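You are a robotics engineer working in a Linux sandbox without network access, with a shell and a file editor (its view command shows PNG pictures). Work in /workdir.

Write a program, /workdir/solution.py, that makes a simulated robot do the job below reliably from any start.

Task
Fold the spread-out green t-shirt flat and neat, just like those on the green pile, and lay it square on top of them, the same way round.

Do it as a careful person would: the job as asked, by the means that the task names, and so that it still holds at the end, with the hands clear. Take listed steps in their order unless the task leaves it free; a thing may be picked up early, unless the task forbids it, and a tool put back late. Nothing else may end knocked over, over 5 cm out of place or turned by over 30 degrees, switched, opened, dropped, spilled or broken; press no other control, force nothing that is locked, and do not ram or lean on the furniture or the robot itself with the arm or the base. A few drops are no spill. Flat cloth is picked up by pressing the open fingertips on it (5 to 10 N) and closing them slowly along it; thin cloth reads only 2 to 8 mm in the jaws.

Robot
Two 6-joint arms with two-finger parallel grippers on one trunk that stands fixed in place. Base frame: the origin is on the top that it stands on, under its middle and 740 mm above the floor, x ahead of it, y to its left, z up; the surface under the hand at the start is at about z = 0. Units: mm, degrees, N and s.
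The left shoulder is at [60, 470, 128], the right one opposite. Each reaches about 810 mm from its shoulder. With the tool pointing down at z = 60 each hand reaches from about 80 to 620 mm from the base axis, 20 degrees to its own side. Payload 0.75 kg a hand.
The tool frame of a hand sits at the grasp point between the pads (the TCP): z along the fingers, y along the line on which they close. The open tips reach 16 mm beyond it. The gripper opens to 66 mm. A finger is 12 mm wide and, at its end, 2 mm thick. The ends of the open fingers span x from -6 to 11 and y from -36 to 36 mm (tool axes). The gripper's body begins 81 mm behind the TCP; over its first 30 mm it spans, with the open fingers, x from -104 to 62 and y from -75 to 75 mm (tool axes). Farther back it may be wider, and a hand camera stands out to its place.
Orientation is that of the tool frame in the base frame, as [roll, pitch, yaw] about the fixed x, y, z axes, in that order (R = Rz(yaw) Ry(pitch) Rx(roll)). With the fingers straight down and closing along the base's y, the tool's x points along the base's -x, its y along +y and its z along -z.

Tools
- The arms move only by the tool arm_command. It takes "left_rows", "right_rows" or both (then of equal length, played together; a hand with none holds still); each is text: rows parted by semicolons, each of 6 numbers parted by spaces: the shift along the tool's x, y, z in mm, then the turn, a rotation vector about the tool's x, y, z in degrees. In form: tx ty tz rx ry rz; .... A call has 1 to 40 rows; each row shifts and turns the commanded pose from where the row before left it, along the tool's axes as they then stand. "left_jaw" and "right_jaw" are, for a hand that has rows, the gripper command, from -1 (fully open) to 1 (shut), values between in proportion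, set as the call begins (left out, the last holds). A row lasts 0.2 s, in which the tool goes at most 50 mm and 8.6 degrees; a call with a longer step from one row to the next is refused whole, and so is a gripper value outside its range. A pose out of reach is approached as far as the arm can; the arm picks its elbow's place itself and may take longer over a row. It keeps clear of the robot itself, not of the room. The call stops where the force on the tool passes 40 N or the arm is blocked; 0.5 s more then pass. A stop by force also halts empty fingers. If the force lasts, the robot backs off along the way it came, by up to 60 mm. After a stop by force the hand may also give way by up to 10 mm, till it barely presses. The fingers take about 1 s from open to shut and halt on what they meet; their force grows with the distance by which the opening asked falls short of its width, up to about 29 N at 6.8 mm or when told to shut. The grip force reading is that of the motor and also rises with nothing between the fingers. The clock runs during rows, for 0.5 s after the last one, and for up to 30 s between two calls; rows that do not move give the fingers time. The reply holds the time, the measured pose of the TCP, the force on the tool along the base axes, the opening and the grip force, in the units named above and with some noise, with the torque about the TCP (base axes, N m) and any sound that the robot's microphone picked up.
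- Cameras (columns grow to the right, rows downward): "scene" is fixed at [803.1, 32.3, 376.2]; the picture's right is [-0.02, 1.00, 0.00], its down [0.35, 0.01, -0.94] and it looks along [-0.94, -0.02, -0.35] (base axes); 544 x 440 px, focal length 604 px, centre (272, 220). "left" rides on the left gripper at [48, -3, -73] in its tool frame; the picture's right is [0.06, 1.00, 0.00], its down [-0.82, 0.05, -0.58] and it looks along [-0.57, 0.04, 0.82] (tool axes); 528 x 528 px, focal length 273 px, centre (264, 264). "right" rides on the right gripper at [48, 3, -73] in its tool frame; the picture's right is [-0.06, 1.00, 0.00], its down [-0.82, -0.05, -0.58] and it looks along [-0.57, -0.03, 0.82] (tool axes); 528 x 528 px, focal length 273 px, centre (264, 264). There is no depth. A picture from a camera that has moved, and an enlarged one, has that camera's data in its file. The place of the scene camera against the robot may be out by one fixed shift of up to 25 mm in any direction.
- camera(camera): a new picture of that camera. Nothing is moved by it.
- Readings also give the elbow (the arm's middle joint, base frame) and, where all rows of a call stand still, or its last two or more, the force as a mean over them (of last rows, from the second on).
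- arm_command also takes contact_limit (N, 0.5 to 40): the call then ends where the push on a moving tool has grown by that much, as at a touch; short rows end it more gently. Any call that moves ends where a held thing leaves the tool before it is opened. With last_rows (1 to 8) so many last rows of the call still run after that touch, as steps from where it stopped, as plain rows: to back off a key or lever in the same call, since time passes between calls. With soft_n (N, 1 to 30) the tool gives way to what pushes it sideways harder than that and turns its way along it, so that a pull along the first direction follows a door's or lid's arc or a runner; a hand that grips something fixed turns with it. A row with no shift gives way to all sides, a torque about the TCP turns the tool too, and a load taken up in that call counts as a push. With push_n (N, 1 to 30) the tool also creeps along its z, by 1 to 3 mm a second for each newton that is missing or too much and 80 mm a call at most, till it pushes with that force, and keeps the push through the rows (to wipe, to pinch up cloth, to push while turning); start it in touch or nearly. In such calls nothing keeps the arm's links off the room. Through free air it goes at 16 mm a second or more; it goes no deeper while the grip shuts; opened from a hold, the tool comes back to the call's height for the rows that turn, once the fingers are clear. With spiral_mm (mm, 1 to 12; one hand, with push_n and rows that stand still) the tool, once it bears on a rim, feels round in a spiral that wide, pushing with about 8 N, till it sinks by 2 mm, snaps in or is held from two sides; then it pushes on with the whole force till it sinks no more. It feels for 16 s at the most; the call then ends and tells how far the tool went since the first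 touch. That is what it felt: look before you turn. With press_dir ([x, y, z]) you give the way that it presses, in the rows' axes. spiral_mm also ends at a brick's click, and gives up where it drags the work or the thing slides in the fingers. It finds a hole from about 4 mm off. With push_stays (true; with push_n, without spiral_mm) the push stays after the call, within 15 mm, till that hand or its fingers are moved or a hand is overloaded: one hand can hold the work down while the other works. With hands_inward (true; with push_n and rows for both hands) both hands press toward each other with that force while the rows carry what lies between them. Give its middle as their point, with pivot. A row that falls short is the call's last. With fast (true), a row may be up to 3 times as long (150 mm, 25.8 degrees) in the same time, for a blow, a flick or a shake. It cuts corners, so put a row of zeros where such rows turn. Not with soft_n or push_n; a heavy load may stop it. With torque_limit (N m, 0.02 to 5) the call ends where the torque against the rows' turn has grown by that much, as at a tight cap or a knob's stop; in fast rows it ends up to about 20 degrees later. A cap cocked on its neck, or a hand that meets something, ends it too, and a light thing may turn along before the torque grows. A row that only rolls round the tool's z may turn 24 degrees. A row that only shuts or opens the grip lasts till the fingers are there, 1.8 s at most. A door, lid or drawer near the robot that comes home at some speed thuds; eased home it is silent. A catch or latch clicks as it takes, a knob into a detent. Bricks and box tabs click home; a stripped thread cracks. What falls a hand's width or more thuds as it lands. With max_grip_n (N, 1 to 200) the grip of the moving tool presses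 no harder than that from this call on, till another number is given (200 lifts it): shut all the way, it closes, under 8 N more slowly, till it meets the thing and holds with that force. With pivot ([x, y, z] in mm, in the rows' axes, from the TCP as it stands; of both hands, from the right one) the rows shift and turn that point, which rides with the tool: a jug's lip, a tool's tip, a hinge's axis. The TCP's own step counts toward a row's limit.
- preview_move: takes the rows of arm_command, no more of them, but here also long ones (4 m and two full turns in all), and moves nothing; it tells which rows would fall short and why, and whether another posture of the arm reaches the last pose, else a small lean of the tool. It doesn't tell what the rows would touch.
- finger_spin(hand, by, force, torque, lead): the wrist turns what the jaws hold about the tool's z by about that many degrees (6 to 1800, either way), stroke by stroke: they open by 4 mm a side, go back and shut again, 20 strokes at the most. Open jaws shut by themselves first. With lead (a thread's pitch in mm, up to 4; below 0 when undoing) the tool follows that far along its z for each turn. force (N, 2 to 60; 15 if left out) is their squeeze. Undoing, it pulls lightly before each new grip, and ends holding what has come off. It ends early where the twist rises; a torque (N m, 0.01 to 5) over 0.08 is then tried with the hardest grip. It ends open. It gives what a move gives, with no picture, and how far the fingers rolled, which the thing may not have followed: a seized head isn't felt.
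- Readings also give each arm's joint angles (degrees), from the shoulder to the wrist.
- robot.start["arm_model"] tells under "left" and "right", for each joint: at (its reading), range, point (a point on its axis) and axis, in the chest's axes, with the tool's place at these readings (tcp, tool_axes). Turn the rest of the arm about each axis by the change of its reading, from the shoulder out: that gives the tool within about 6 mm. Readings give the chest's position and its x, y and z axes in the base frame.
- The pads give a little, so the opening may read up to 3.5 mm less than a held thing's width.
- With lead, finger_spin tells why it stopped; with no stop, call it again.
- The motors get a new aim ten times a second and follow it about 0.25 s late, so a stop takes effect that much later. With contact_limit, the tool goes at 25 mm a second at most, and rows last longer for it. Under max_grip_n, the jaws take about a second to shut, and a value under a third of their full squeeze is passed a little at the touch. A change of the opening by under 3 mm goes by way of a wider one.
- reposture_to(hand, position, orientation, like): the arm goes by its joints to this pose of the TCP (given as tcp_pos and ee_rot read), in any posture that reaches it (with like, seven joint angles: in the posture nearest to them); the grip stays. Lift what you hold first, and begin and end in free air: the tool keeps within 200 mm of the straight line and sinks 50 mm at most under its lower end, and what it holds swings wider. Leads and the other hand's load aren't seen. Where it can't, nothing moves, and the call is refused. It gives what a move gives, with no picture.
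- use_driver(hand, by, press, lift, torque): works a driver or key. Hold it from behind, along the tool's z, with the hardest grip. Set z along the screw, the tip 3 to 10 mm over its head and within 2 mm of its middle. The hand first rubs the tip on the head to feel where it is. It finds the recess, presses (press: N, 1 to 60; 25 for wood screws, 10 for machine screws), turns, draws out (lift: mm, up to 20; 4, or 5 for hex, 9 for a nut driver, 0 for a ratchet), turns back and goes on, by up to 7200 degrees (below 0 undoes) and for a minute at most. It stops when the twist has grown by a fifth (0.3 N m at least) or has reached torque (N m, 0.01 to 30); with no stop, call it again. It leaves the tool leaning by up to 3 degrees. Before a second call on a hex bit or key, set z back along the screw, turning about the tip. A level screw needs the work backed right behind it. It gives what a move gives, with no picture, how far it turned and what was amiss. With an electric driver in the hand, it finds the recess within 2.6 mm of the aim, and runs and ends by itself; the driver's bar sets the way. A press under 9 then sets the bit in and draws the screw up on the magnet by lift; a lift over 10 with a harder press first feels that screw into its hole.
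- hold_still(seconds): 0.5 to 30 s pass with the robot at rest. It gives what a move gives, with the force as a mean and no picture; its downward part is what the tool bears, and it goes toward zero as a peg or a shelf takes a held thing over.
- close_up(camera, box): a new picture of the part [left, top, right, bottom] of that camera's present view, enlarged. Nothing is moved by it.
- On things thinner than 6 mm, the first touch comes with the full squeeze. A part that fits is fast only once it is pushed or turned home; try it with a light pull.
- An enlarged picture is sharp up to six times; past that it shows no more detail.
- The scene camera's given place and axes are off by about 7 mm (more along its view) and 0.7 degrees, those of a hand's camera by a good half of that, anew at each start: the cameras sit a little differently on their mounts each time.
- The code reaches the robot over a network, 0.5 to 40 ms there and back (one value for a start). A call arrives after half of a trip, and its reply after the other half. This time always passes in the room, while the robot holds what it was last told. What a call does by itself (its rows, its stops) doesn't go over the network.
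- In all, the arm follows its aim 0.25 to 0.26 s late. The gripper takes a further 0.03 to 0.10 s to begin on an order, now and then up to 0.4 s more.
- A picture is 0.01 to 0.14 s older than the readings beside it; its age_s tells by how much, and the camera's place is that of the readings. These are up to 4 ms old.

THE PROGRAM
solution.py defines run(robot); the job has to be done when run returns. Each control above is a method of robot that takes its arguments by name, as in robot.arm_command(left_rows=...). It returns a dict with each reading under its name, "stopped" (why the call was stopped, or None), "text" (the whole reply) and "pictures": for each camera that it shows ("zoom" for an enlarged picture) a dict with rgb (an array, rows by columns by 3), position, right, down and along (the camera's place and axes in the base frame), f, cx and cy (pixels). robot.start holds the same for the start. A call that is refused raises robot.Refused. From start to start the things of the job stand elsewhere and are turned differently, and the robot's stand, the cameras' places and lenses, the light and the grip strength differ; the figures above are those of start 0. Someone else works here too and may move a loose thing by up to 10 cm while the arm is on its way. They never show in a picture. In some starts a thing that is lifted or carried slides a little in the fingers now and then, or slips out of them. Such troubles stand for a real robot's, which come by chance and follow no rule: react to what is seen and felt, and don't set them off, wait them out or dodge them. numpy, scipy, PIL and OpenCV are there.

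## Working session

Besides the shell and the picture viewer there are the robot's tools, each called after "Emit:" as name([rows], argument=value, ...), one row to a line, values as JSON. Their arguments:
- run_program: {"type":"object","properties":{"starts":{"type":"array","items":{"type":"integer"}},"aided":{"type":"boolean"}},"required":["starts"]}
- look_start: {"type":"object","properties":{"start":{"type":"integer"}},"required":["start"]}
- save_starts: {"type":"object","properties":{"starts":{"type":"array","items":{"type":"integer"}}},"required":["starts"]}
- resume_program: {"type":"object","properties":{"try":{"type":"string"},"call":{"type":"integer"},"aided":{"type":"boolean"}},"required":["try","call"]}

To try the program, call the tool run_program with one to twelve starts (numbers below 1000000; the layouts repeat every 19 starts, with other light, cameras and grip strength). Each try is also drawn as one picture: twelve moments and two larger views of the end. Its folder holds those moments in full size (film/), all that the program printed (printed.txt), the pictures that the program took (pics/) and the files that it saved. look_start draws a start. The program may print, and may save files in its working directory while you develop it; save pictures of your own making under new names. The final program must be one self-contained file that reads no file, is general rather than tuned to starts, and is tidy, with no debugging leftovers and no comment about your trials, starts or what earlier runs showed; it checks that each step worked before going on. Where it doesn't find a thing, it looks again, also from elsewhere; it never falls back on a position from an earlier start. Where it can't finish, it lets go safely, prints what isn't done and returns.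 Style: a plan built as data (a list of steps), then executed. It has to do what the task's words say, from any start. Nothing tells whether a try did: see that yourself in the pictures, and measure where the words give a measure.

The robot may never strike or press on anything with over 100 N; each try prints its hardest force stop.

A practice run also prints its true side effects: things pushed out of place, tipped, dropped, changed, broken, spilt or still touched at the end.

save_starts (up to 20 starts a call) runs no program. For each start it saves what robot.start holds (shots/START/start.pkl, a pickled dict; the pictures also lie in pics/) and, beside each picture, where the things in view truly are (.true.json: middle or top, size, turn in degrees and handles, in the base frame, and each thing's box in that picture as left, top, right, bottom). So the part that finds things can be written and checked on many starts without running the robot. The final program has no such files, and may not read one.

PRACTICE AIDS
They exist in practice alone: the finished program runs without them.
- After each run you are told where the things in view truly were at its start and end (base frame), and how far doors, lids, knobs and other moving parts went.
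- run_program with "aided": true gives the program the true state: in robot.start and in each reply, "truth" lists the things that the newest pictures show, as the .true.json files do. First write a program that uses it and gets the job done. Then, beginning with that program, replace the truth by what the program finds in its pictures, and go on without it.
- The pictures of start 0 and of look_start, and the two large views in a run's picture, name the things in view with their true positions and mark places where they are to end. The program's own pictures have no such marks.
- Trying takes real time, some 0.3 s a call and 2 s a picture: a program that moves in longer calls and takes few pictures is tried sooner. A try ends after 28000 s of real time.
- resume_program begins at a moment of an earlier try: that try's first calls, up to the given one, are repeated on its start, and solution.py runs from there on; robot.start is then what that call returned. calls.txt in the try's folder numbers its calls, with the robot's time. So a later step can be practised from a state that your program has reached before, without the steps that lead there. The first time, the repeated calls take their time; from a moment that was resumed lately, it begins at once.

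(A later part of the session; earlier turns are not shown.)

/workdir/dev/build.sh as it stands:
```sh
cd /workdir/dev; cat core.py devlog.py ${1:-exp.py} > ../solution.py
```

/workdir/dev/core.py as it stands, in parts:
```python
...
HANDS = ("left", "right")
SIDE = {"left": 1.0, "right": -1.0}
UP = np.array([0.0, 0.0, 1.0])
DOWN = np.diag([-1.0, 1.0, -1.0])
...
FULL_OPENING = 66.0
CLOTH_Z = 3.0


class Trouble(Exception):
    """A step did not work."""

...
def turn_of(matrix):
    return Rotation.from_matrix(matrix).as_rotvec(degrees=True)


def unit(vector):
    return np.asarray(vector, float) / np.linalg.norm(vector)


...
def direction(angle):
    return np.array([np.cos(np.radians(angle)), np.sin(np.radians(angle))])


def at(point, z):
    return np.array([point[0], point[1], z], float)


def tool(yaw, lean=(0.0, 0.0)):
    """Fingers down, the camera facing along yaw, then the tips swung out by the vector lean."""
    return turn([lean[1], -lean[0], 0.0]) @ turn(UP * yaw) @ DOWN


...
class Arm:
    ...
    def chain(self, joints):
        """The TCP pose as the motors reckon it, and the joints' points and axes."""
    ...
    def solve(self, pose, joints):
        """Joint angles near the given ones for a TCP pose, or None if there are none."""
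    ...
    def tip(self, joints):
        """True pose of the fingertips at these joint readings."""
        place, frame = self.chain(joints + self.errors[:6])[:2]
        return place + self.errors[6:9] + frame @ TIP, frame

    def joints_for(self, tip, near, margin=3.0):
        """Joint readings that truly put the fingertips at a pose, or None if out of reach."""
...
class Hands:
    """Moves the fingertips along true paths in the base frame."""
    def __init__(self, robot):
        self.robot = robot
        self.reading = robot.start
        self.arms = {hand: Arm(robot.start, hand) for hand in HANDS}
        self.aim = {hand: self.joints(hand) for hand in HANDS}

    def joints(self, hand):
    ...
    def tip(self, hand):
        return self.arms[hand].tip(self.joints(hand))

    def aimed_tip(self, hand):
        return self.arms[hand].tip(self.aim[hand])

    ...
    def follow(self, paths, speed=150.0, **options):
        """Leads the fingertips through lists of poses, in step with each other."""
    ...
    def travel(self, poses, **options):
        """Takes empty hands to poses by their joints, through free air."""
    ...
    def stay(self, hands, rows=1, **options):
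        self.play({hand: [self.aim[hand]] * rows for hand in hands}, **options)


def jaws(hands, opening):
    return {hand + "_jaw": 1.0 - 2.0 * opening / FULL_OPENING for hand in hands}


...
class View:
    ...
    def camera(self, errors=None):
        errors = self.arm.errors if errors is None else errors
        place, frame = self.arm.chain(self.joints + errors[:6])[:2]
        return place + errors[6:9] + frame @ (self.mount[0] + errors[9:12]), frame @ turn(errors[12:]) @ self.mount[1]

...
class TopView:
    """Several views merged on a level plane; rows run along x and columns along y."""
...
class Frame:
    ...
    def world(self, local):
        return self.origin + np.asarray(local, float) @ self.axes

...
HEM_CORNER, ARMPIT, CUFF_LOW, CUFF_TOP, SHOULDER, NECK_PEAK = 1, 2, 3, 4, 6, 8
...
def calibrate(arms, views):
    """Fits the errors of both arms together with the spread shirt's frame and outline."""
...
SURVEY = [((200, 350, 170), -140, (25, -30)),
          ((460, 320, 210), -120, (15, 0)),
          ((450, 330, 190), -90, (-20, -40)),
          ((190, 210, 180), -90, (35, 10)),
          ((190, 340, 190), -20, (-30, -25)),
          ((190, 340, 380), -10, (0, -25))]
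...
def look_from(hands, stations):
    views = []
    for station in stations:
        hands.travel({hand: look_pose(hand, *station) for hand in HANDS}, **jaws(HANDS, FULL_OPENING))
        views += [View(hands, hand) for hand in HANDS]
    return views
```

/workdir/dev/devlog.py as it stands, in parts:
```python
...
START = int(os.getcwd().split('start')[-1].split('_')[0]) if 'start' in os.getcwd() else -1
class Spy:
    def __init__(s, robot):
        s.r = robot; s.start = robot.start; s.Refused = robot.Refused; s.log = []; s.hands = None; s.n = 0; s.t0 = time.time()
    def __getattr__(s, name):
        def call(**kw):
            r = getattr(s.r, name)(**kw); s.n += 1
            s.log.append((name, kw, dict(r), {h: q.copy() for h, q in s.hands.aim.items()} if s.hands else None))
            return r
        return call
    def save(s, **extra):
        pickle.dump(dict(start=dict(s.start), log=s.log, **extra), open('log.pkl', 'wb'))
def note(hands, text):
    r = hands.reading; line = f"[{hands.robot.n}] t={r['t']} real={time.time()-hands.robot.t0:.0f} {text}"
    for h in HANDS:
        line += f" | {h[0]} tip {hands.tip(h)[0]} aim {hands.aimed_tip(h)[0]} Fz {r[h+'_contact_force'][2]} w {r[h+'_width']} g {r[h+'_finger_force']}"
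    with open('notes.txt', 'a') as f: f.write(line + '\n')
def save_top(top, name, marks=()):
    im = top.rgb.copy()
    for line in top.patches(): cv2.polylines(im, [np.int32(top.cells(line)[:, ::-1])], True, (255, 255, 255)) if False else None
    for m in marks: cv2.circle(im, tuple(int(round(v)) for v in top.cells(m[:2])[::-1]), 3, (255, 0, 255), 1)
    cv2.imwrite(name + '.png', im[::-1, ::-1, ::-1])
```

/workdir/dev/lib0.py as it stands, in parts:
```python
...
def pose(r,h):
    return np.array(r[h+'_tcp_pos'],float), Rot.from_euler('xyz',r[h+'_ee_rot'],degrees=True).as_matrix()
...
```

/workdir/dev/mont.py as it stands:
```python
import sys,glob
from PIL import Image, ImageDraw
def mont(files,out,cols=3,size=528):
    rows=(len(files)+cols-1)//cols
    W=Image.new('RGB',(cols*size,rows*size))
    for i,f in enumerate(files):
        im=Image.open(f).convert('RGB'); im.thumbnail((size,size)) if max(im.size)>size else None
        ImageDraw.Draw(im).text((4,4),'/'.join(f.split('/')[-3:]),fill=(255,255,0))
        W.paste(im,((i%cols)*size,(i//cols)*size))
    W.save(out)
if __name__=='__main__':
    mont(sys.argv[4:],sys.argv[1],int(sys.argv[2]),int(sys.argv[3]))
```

View /workdir/pics/m.png

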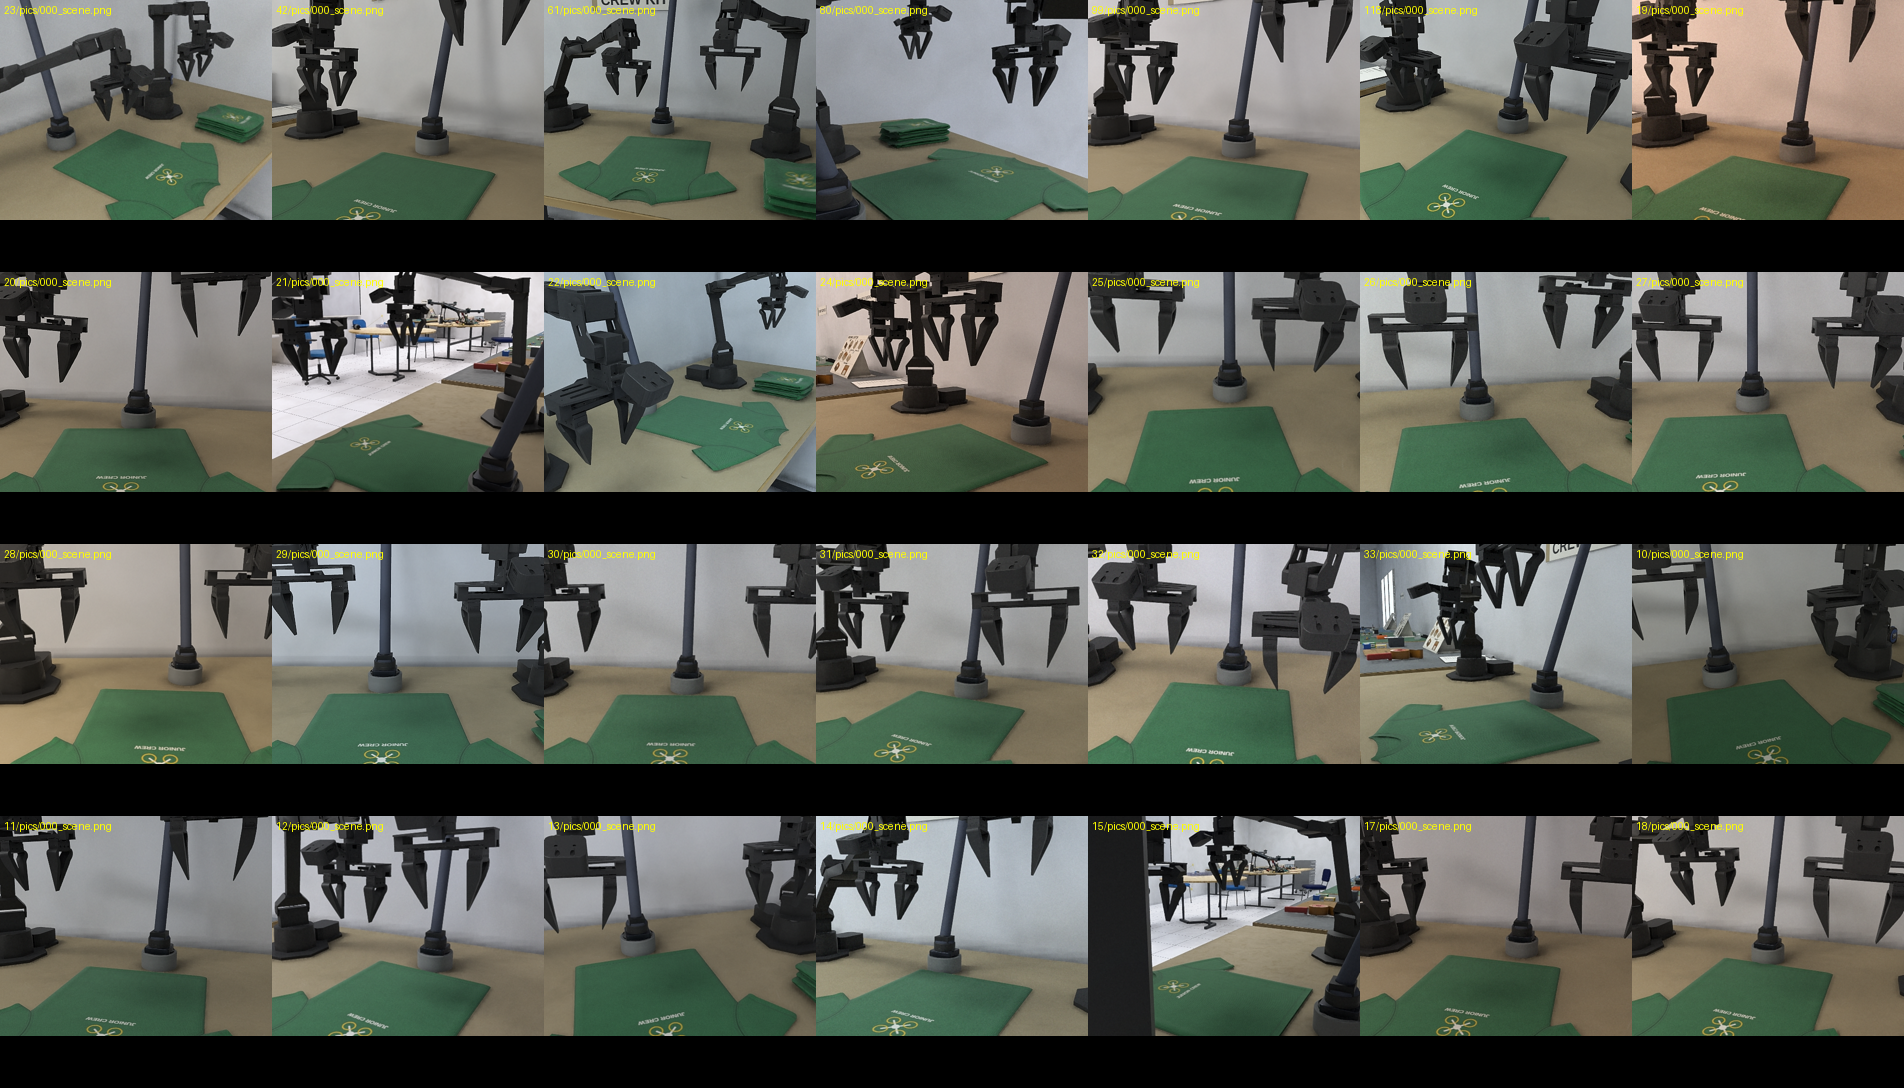

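```bash
cd /workdir/dev; python3 - <<'EOF'
s=open('core.py').read()
s=s.replace('''        self.aim = {hand: self.joints(hand) for hand in HANDS}
''','''        self.aim = {hand: self.unsagged(hand) for hand in HANDS}

    def unsagged(self, hand):
        """What the arm was last told, judged from where it rests: it sags a little below that."""
        joints = self.joints(hand)
        place, frame = self.arms[hand].chain(joints)[:2]
        if np.linalg.norm(turn_of(frame @ DOWN.T)) < 2.0:
            frame = DOWN
        found = self.arms[hand].solve((place + SAG * UP, frame), joints)
        return joints if found is None else found
''').replace("CLOTH_Z = 3.0\n","CLOTH_Z = 3.0\nSAG = 4.0\nWRIST_TO_TIP = 216.0\nEASY_REACH = 582.0\n")
s+='''

# ---------------------------------------------------------------- handling cloth

def reaching(hands, hand, place, yaw, lean=(0.0, 0.0), level=False):
    """The tool pose at a place, leaning out no more than the arm needs to reach it.

    With level, the lean keeps both fingertips at one height."""
    shoulder = hands.arms[hand].shoulder
    outward = unit((place - shoulder)[:2])
    if level:
        outward = direction(yaw) * np.sign(direction(yaw) @ outward)
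    for extra in np.arange(0.0, 80.0, 0.5):
        frame = tool(yaw, np.asarray(lean) + extra * outward)
        if np.linalg.norm(place - WRIST_TO_TIP * frame[:, 2] - shoulder) < EASY_REACH:
            return np.asarray(place, float), frame
    raise Trouble(f"the {hand} hand cannot reach {np.round(place)}")


def raised(pose, height):
    return pose[0] + height * UP, pose[1]


def home_in(hands, poses, height, **options):
    """Goes to poses and takes out what the soft joints leave short, ending the given height lower."""
    hands.follow({hand: [pose] for hand, pose in poses.items()}, **options)
    hands.follow({hand: [(2 * pose[0] - hands.tip(hand)[0] - height * UP, pose[1])] for hand, pose in poses.items()},
                 speed=60.0)


def pinch(hands, poses, opening, force=7.0):
    """Presses the open fingertips on the cloth at these poses and closes them."""
    hands.travel({hand: raised(pose, 70) for hand, pose in poses.items()}, **jaws(poses, opening))
    home_in(hands, {hand: raised(pose, 22) for hand, pose in poses.items()}, 14)
    note(hands, "hover")
    hands.stay(poses, 7, push_n=force)
    note(hands, "pressed")
    hands.stay(poses, 2, push_n=force, **jaws(poses, 0))
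    note(hands, "shut")
    for hand in poses:
        place, frame = hands.aimed_tip(hand)
        crept = (hands.tip(hand)[0] - place) @ frame[:, 2]
        joints = hands.arms[hand].joints_for((place + (crept + 1.0) * frame[:, 2], frame), hands.aim[hand], 0.0)
        hands.aim[hand] = hands.joints(hand) if joints is None else joints
    return {hand: hands.tip(hand)[0] for hand in poses}


OVERVIEW = [((190, 340, 380), -10, (0, -25)), ((400, 300, 390), -170, (10, -25))]
'''
open('core.py','w').write(s)
s=open('devlog.py').read()
s=s.replace('''s.n = 0; s.t0 = time.time()''','''s.n = 0; s.t0 = time.time(); s.old = []
        if RESUME:
            L = pickle.load(open(f'/workdir/runs/{RESUME[0]}/log.pkl', 'rb')); s.start = L['start']; s.old = L['log'][:RESUME[1]]
            global START; START = int(RESUME[0].split('start')[1].split('_')[0])''').replace('''            r = getattr(s.r, name)(**kw); s.n += 1''','''            if s.n < len(s.old):
                assert s.old[s.n][0] == name, (s.n, name, s.old[s.n][0])
                if s.old[s.n][1] != kw: print('replay differs at', s.n + 1)
                r = s.old[s.n][2]
            else: r = getattr(s.r, name)(**kw)
            s.n += 1''').replace("class Spy:","RESUME = None\nclass Spy:")
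s+='''
def scene(hands, name):
    rgb = hands.robot.camera(camera='scene')['pictures']['scene']['rgb']; cv2.imwrite(name + '.png', rgb[..., ::-1])
def handcam(hands, hand, name):
    rgb = hands.robot.camera(camera=hand)['pictures'][hand]['rgb']; cv2.imwrite(name + '.png', rgb[..., ::-1])
def run(robot):
    spy = Spy(robot); hands = spy.hands = Hands(spy)
    try: experiment(hands)
    except Trouble as e: print('TROUBLE', e); print(hands.reading['text'][-600:])
    finally: spy.save()
'''
open('devlog.py','w').write(s)
EOF
cat > exp.py <<'EOF'
def experiment(hands):
    shirt, half, fits = calibrate(hands.arms, look_from(hands, SURVEY))
    note(hands, f'fits {fits}')
    kind, v = {4:('sh',150), 61:('sh',190), 23:('hem',155), 80:('sh',115), 1:('sh',150), 22:('sh',170)}[START]
    if kind == 'sh':
        top = half[CUFF_TOP:NECK_PEAK][::-1]; u = np.interp(v, top[:,1], top[:,0])
        slope = np.degrees(np.arctan((np.interp(v-15, top[:,1], top[:,0]) - np.interp(v+15, top[:,1], top[:,0]))/30))
        slope *= 0.5
        poses = {h: reaching(hands, h, at(shirt.world([u-9, SIDE[h]*(v-3)]), CLOTH_Z), shirt.angle + SIDE[h]*(slope-90), level=True) for h in HANDS}
        got = pinch(hands, poses, 40)
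        print(hands.reading['text'][-500:] if START==4 else '')
        scene(hands, 's0'); handcam(hands,'left','s0l')
        w = np.linalg.norm(got['left']-got['right'])/2 - 2
        x1 = 48 + half[NECK_PEAK,0] - u
        def P(x, z, lean, share=1.0):
            return {h: reaching(hands, h, np.array([x, share*SIDE[h]*w + (1-share)*got[h][1], z]), -90*SIDE[h], (lean, 0)) for h in HANDS}
        def go(*ps, **k): hands.follow({h: [p[h] for p in ps] for h in HANDS}, **k)
        x0 = (got['left'][0]+got['right'][0])/2
        hands.follow({h: [reaching(hands, h, got[h]+[-10,0,50], shirt.angle-90*SIDE[h])] for h in HANDS})
        go(P(x0-20, 200, 25, 0.5)); scene(hands, 's1')
        go(P(x0, 330, 50), P(x1+u+30, u+25, 72)); note(hands, 'up'); scene(hands, 's2')
        go(P(x1+u/2+50, u/2+20, 45)); scene(hands, 's3')
        go(P(x1+60, 50, 25), P(x1+5, 45, 20)); scene(hands, 's4')
        go(P(x1, 12, 20), speed=80); note(hands, 'down'); scene(hands, 's5')
        hands.stay(HANDS, 1, **jaws(HANDS, 30))
        go(P(x1, 80, 20))
    else:
        poses = {h: reaching(hands, h, at(shirt.world([18, SIDE[h]*(half[1,1]-9)]), CLOTH_Z), shirt.angle, level=True) for h in HANDS}
        got = pinch(hands, poses, 40)
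        scene(hands, 's0'); handcam(hands,'left','s0l')
        w = np.linalg.norm(got['left']-got['right'])/2 - 2
        def P(x, z, lean, share=1.0):
            return {h: reaching(hands, h, np.array([x, share*SIDE[h]*w + (1-share)*got[h][1], z]), 0, (lean, 0)) for h in HANDS}
        def go(*ps, **k): hands.follow({h: [p[h] for p in ps] for h in HANDS}, **k)
        go(P(110, 60, 0, 0)); go(P(140, 220, 20, 0.5)); scene(hands, 's1')
        go(P(140, 350, 40), P(120, 455, 55)); note(hands, 'up'); scene(hands, 's2')
        go(P(310, 250, 25)); scene(hands, 's3')
        go(P(490, 50, 10)); scene(hands, 's4')
        go(P(535, 15, 10), speed=80); note(hands, 'down'); scene(hands, 's5')
        hands.stay(HANDS, 1, **jaws(HANDS, 30))
        go(P(535, 80, 20))
    save_top(TopView(look_from(hands, OVERVIEW), cell=1.5), 'top1'); note(hands, 'end')
EOF
cat > dry.py <<'EOF'
"""Kinematic dry run: replays recorded pictures, moves an ideal arm."""
import sys,os,pickle,numpy as np,tempfile
src=open('/workdir/solution.py').read()
def dry(start,logdir):
    d=tempfile.mkdtemp(suffix=f'_start{start}'); os.chdir(d); G={}; exec(src,G)
    L=pickle.load(open(f'/workdir/runs/{logdir}/log.pkl','rb'))
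    class R:
        Refused=RuntimeError; start=L['start']; n=0; t=0
        def __getattr__(s,name):
            def call(**kw):
                s.n+=1
                if s.n<=18: s.last=L['log'][s.n-1][2] if name=='arm_command' else s.last if s.n>1 else None; return L['log'][s.n-1][2]
                if name=='camera': 
                    if kw['camera']=='scene': return L['start']
                    return [x[2] for x in L['log'] if x[0]=='camera' and x[1]==kw][5]
                import inspect
                H=[f.frame.f_locals['self'] for f in inspect.stack() if type(f.frame.f_locals.get('self')).__name__=='Hands'][0]
                r=dict(s.last)
                for h in ('left','right'):
                    if h+'_rows' in kw:
                        rows=np.array([[float(v) for v in x.split()] for x in kw[h+'_rows'].split(';')])
                        assert np.linalg.norm(rows[:,:3],axis=1).max()<50 and np.linalg.norm(rows[:,3:],axis=1).max()<8.6,rows
                    p,Rm=H.arms[h].chain(H.aim[h])[:2]; r[h+'_tcp_pos']=list(p); r[h+'_ee_rot']=G['Rotation'].from_matrix(Rm).as_euler('xyz',degrees=True)
                    r[h+'_joint angles']=np.insert(H.aim[h],2,0)
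                r['t']=round(r['t']+0.5+0.2*len(rows),1); r['text']=''; s.last=r; return r
            return call
    G['run'](R()); print(start,open('notes.txt').read().strip().split('\n')[-1][:60])
for a in sys.argv[1:]:
    s=int(a); dry(s,f'007_start{s%19}')
EOF
sh build.sh; python3 dry.py 4 61 23 80 1 22
```

```text
4 [44] t=46.2 real=4 end | l tip [400. 300. 390.] aim [400. 30

61 [44] t=46.0 real=4 end | l tip [400. 300. 390.] aim [400. 30
TROUBLE the left hand cannot reach [120. 154. 455.]

23 [23] t=24.4 real=3 shut | l tip [ 96.4 212.4  11. ] aim [ 96

80 [44] t=46.2 real=4 end | l tip [400. 300. 390.] aim [400. 30

1 [44] t=46.2 real=4 end | l tip [400. 300. 390.] aim [400. 30

22 [44] t=45.7 real=4 end | l tip [400. 300. 390.] aim [400. 30
```

```bash
cd /workdir/dev; sed -i 's/z\]), 0, (lean, 0))/z]), 0, (lean*.3, -SIDE[h]*lean))/' exp.py; sh build.sh; python3 dry.py 23
```

```text
23 [44] t=44.6 real=4 end | l tip [400. 300. 390.] aim [400. 30
```

Emit:
run_program(starts=[4,61,23,80,1,22])

```text
start 4: the program ran to its end; ended at 53 s after 44 calls; force stops 0; side effects: none; picture: runs/009_start4/film.png
truly, at the start (base frame, mm): green t-shirt middle [320.0, 83.0, 2.0], its own corners (two of the hem, then the upper outer ends) [[71.0, 221.0, 2.0], [110.0, -110.0, 2.0], [464.0, -154.0, 3.0], [404.0, 347.0, 3.0]], the middle of its top edge [522.0, 107.0, 2.0], 100% lying open; folded green t-shirt middle [374.0, 509.0, 52.0], turned 90.0 degrees; folded green t-shirt middle [368.0, 515.0, 31.0], turned 91.0 degrees; folded green t-shirt middle [365.0, 511.0, 10.0], turned 89.0 degrees
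truly, at the end (base frame, mm): green t-shirt middle [239.0, 1.0, 5.0], its own corners (two of the hem, then the upper outer ends) [[465.0, 166.0, 2.0], [436.0, -154.0, 8.0], [146.0, -150.0, 1.0], [138.0, 156.0, 1.0]], the middle of its top edge [44.0, -5.0, 2.0], 92% lying open; folded green t-shirt middle [374.0, 509.0, 52.0], turned 90.0 degrees; folded green t-shirt middle [368.0, 515.0, 31.0], turned 91.0 degrees; folded green t-shirt middle [365.0, 511.0, 10.0], turned 89.0 degrees
right_contact_force: [-0.5, -1.5, 7.3]
right_mean force: [-2.13, -1.56, 7.12]
right_wrist_torque: [-0.14, 0.17, 0.02]
right_width: 2.2
right_finger_force: 24.0
right_joint angles: [40.2, 58.2, 0.0, 36.0, 13.3, 76.2, -46.6]
right_elbow: [279.0, -285.1, 234.9]
left joints allow a turn about the tool's z of: [130.0, -210.0]
right joints allow a turn about the tool's z of: [220.0, -120.0]
chest position: [-0.0, 0.1, 127.9]
chest axes: [[1.0, 0.0, 0.0002], [0.0, 1.0, 0.0001], [-0.0002, -0.0001, 1.0]]

start 61: the program ran to its end; ended at 52 s after 44 calls; force stops 0; side effects: none; picture: runs/009_start61/film.png
truly, at the start (base frame, mm): green t-shirt middle [320.0, 83.0, 2.0], its own corners (two of the hem, then the upper outer ends) [[71.0, 221.0, 2.0], [110.0, -110.0, 2.0], [464.0, -154.0, 3.0], [404.0, 347.0, 3.0]], the middle of its top edge [522.0, 107.0, 2.0], 100% lying open; folded green t-shirt middle [374.0, 509.0, 52.0], turned 90.0 degrees; folded green t-shirt middle [368.0, 515.0, 31.0], turned 91.0 degrees; folded green t-shirt middle [365.0, 511.0, 10.0], turned 89.0 degrees
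truly, at the end (base frame, mm): green t-shirt middle [233.0, -1.0, 4.0], its own corners (two of the hem, then the upper outer ends) [[459.0, 163.0, 2.0], [449.0, -160.0, 13.0], [130.0, -213.0, 1.0], [126.0, 239.0, 15.0]], the middle of its top edge [50.0, -2.0, 2.0], 96% lying open; folded green t-shirt middle [374.0, 509.0, 52.0], turned 90.0 degrees; folded green t-shirt middle [368.0, 515.0, 31.0], turned 91.0 degrees; folded green t-shirt middle [365.0, 511.0, 10.0], turned 89.0 degrees

start 23: the program ran to its end; ended at 50 s after 44 calls; force stops 0; side effects: none; picture: runs/009_start23/film.png
truly, at the start (base frame, mm): green t-shirt middle [320.0, 83.0, 2.0], its own corners (two of the hem, then the upper outer ends) [[70.0, 221.0, 2.0], [110.0, -110.0, 2.0], [464.0, -154.0, 3.0], [404.0, 347.0, 3.0]], the middle of its top edge [522.0, 107.0, 2.0], 100% lying open; folded green t-shirt middle [374.0, 509.0, 52.0], turned 90.0 degrees; folded green t-shirt middle [368.0, 515.0, 31.0], turned 91.0 degrees; folded green t-shirt middle [365.0, 511.0, 10.0], turned 89.0 degrees
truly, at the end (base frame, mm): green t-shirt middle [343.0, -3.0, 6.0], its own corners (two of the hem, then the upper outer ends) [[506.0, 150.0, 20.0], [508.0, -145.0, 16.0], [212.0, -185.0, 14.0], [205.0, 167.0, 17.0]], the middle of its top edge [150.0, -12.0, 3.0], 82% lying open; folded green t-shirt middle [374.0, 509.0, 52.0], turned 90.0 degrees; folded green t-shirt middle [368.0, 515.0, 31.0], turned 91.0 degrees; folded green t-shirt middle [365.0, 511.0, 10.0], turned 89.0 degrees

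start 80: the program ran to its end; ended at 43 s after 35 calls; force stops 1, the hardest at 42 N; side effects: ct tee is still touched; picture: runs/009_start80/film.png
truly, at the start (base frame, mm): green t-shirt middle [320.0, 83.0, 2.0], its own corners (two of the hem, then the upper outer ends) [[71.0, 221.0, 2.0], [110.0, -110.0, 2.0], [464.0, -154.0, 3.0], [404.0, 347.0, 3.0]], the middle of its top edge [522.0, 107.0, 2.0], 100% lying open; folded green t-shirt middle [374.0, 509.0, 52.0], turned 90.0 degrees; folded green t-shirt middle [368.0, 515.0, 31.0], turned 91.0 degrees; folded green t-shirt middle [365.0, 511.0, 10.0], turned 89.0 degrees
truly, at the end (base frame, mm): green t-shirt middle [231.0, 0.0, 8.0], its own corners (two of the hem, then the upper outer ends) [[440.0, 126.0, 4.0], [452.0, -149.0, 2.0], [153.0, -148.0, 1.0], [169.0, 196.0, 1.0]], the middle of its top edge [77.0, 2.0, 43.0], 83% lying open

TROUBLE a move was cut short (stopped in row 2 (left hand): the force on the tool passed its limit at 42 N (the readings are from after the stop) (hand on the other arm); the commanded pose is now the measured one)
, 0.11, 0.03]
right_width: 2.8
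right_finger_force: 22.9
right_joint angles: [99.2, 13.1, 0.0, 112.5, -20.3, 63.4, 19.9]
right_elbow: [40.0, -346.1, 406.9]
left joints allow a turn about the tool's z of: [10.0, -150.0]
right joints allow a turn about the tool's z of: [150.0, 0.0]
chest position: [-0.0, -0.0, 127.9]
chest axes: [[1.0, 0.0, 0.0], [0.0, 1.0, 0.0], [0.0, 0.0, 1.0]]
stops so far: 1, the hardest at 42 N
stopped in row 2 (left hand): the force on the tool passed its limit at 42 N (the readings are from after the stop) (hand on the other arm); the commanded pose is now the measured one

start 1: the program ran to its end; ended at 56 s after 44 calls; force stops 0; side effects: none; picture: runs/009_start1/film.png
truly, at the start (base frame, mm): green t-shirt middle [282.0, 20.0, 2.0], its own corners (two of the hem, then the upper outer ends) [[21.0, 135.0, 2.0], [90.0, -190.0, 2.0], [446.0, -203.0, 3.0], [342.0, 291.0, 3.0]], the middle of its top edge [481.0, 62.0, 2.0], 100% lying open; folded green t-shirt middle [374.0, 459.0, 52.0], turned 90.0 degrees; folded green t-shirt middle [368.0, 465.0, 31.0], turned 91.0 degrees; folded green t-shirt middle [365.0, 461.0, 10.0], turned 89.0 degrees
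truly, at the end (base frame, mm): green t-shirt middle [244.0, 0.0, 6.0], its own corners (two of the hem, then the upper outer ends) [[457.0, 163.0, 2.0], [466.0, -161.0, 3.0], [161.0, -153.0, 1.0], [158.0, 150.0, 1.0]], the middle of its top edge [57.0, -1.0, 2.0], 91% lying open; folded green t-shirt middle [374.0, 459.0, 52.0], turned 90.0 degrees; folded green t-shirt middle [368.0, 465.0, 31.0], turned 91.0 degrees; folded green t-shirt middle [365.0, 461.0, 10.0], turned 89.0 degrees

start 22: the program ran to its end; ended at 53 s after 44 calls; force stops 0; side effects: none; picture: runs/009_start22/film.png
truly, at the start (base frame, mm): green t-shirt middle [264.0, 73.0, 2.0], its own corners (two of the hem, then the upper outer ends) [[13.0, 209.0, 2.0], [56.0, -122.0, 2.0], [410.0, -163.0, 3.0], [346.0, 338.0, 3.0]], the middle of its top edge [465.0, 99.0, 2.0], 100% lying open; folded green t-shirt middle [324.0, 509.0, 52.0], turned 90.0 degrees; folded green t-shirt middle [318.0, 515.0, 31.0], turned 91.0 degrees; folded green t-shirt middle [315.0, 511.0, 10.0], turned 89.0 degrees
truly, at the end (base frame, mm): green t-shirt middle [239.0, 4.0, 5.0], its own corners (two of the hem, then the upper outer ends) [[458.0, 146.0, 3.0], [438.0, -149.0, 6.0], [137.0, -140.0, 1.0], [138.0, 189.0, 1.0]], the middle of its top edge [48.0, 0.0, 2.0], 92% lying open; folded green t-shirt middle [324.0, 509.0, 52.0], turned 90.0 degrees; folded green t-shirt middle [318.0, 515.0, 31.0], turned 91.0 degrees; folded green t-shirt middle [315.0, 511.0, 10.0], turned 89.0 degrees
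```

```bash
cd /workdir; cat runs/009_start4/notes.txt; cat > dev/tops.py <<'EOF'
import sys
from PIL import Image, ImageDraw
# crop of top views (cell 1.5): y from 330..-330, x from 620..-10
out,cols=sys.argv[1],int(sys.argv[2]); fs=sys.argv[3:]
W=Image.new('RGB',(cols*440,((len(fs)+cols-1)//cols)*420))
for i,f in enumerate(fs):
    try: im=Image.open(f).crop((287,53,727,473))
    except Exception: continue
    ImageDraw.Draw(im).text((4,404),'/'.join(f.split('/')[-2:]),fill=(255,255,0)); W.paste(im,((i%cols)*440,(i//cols)*420))
W.save(out)
EOF
python3 dev/tops.py pics/m.png 3 runs/009_start{4,61,23,1,22}/top1.png; python3 dev/mont.py pics/m2.png 6 320 runs/009_start{4,61,23}/s[0-5].png
```

```text
[18] t=17.3 real=29 fits [0.6 0.7 0.8 0.6 1.3 0.6 1.6 0.9 0.7 0.6 0.8 0.8] | l tip [200.7 333.6 376.4] aim [199.3 332.8 380.7] Fz -4.1 w 66.0 g 0.1 | r tip [ 196.3 -344.4  375.1] aim [ 193.9 -341.3  375.8] Fz -4.2 w 66.0 g 0.1
[21] t=26.3 real=35 hover | l tip [474.2 247.4  10.8] aim [474.3 244.9  12.6] Fz 3.1 w 40.0 g 0.1 | r tip [507.6 -44.4  21.1] aim [510.9 -42.4  25.6] Fz -0.2 w 40.0 g 0.0
[22] t=28.2 real=43 pressed | l tip [474.7 246.6   1.3] aim [474.3 244.9  12.6] Fz 14.6 w 40.4 g 1.6 | r tip [510.2 -40.4   3. ] aim [510.9 -42.4  25.6] Fz 2.8 w 40.0 g 0.4
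[23] t=29.9 real=57 shut | l tip [471.7 242.2   1.2] aim [474.3 244.9  12.6] Fz 9.6 w 2.4 g 24.1 | r tip [507.  -32.9   3.4] aim [510.9 -42.4  25.6] Fz 7.3 w 2.2 g 24.0
[29] t=35.7 real=104 up | l tip [527.9 133.6 419.3] aim [528.1 136.6 430.7] Fz -6.4 w 2.2 g 24.2 | r tip [ 525.8 -133.9  423.6] aim [ 528.1 -136.6  430.7] Fz -3.0 w 2.0 g 23.6
[35] t=42.2 real=144 down | l tip [ 94.6 139.5  10.8] aim [ 92.4 136.6  12. ] Fz 3.4 w 2.2 g 23.7 | r tip [  93.4 -138.5   15.5] aim [  92.4 -136.6   12. ] Fz 3.0 w 2.0 g 23.7
[44] t=52.9 real=169 end | l tip [399.5 299.6 384.6] aim [400. 300. 390.] Fz -7.3 w 66.0 g 0.1 | r tip [ 398.4 -301.1  386.7] aim [ 400. -300.  390.] Fz -6.7 w 66.0 g 0.1
```

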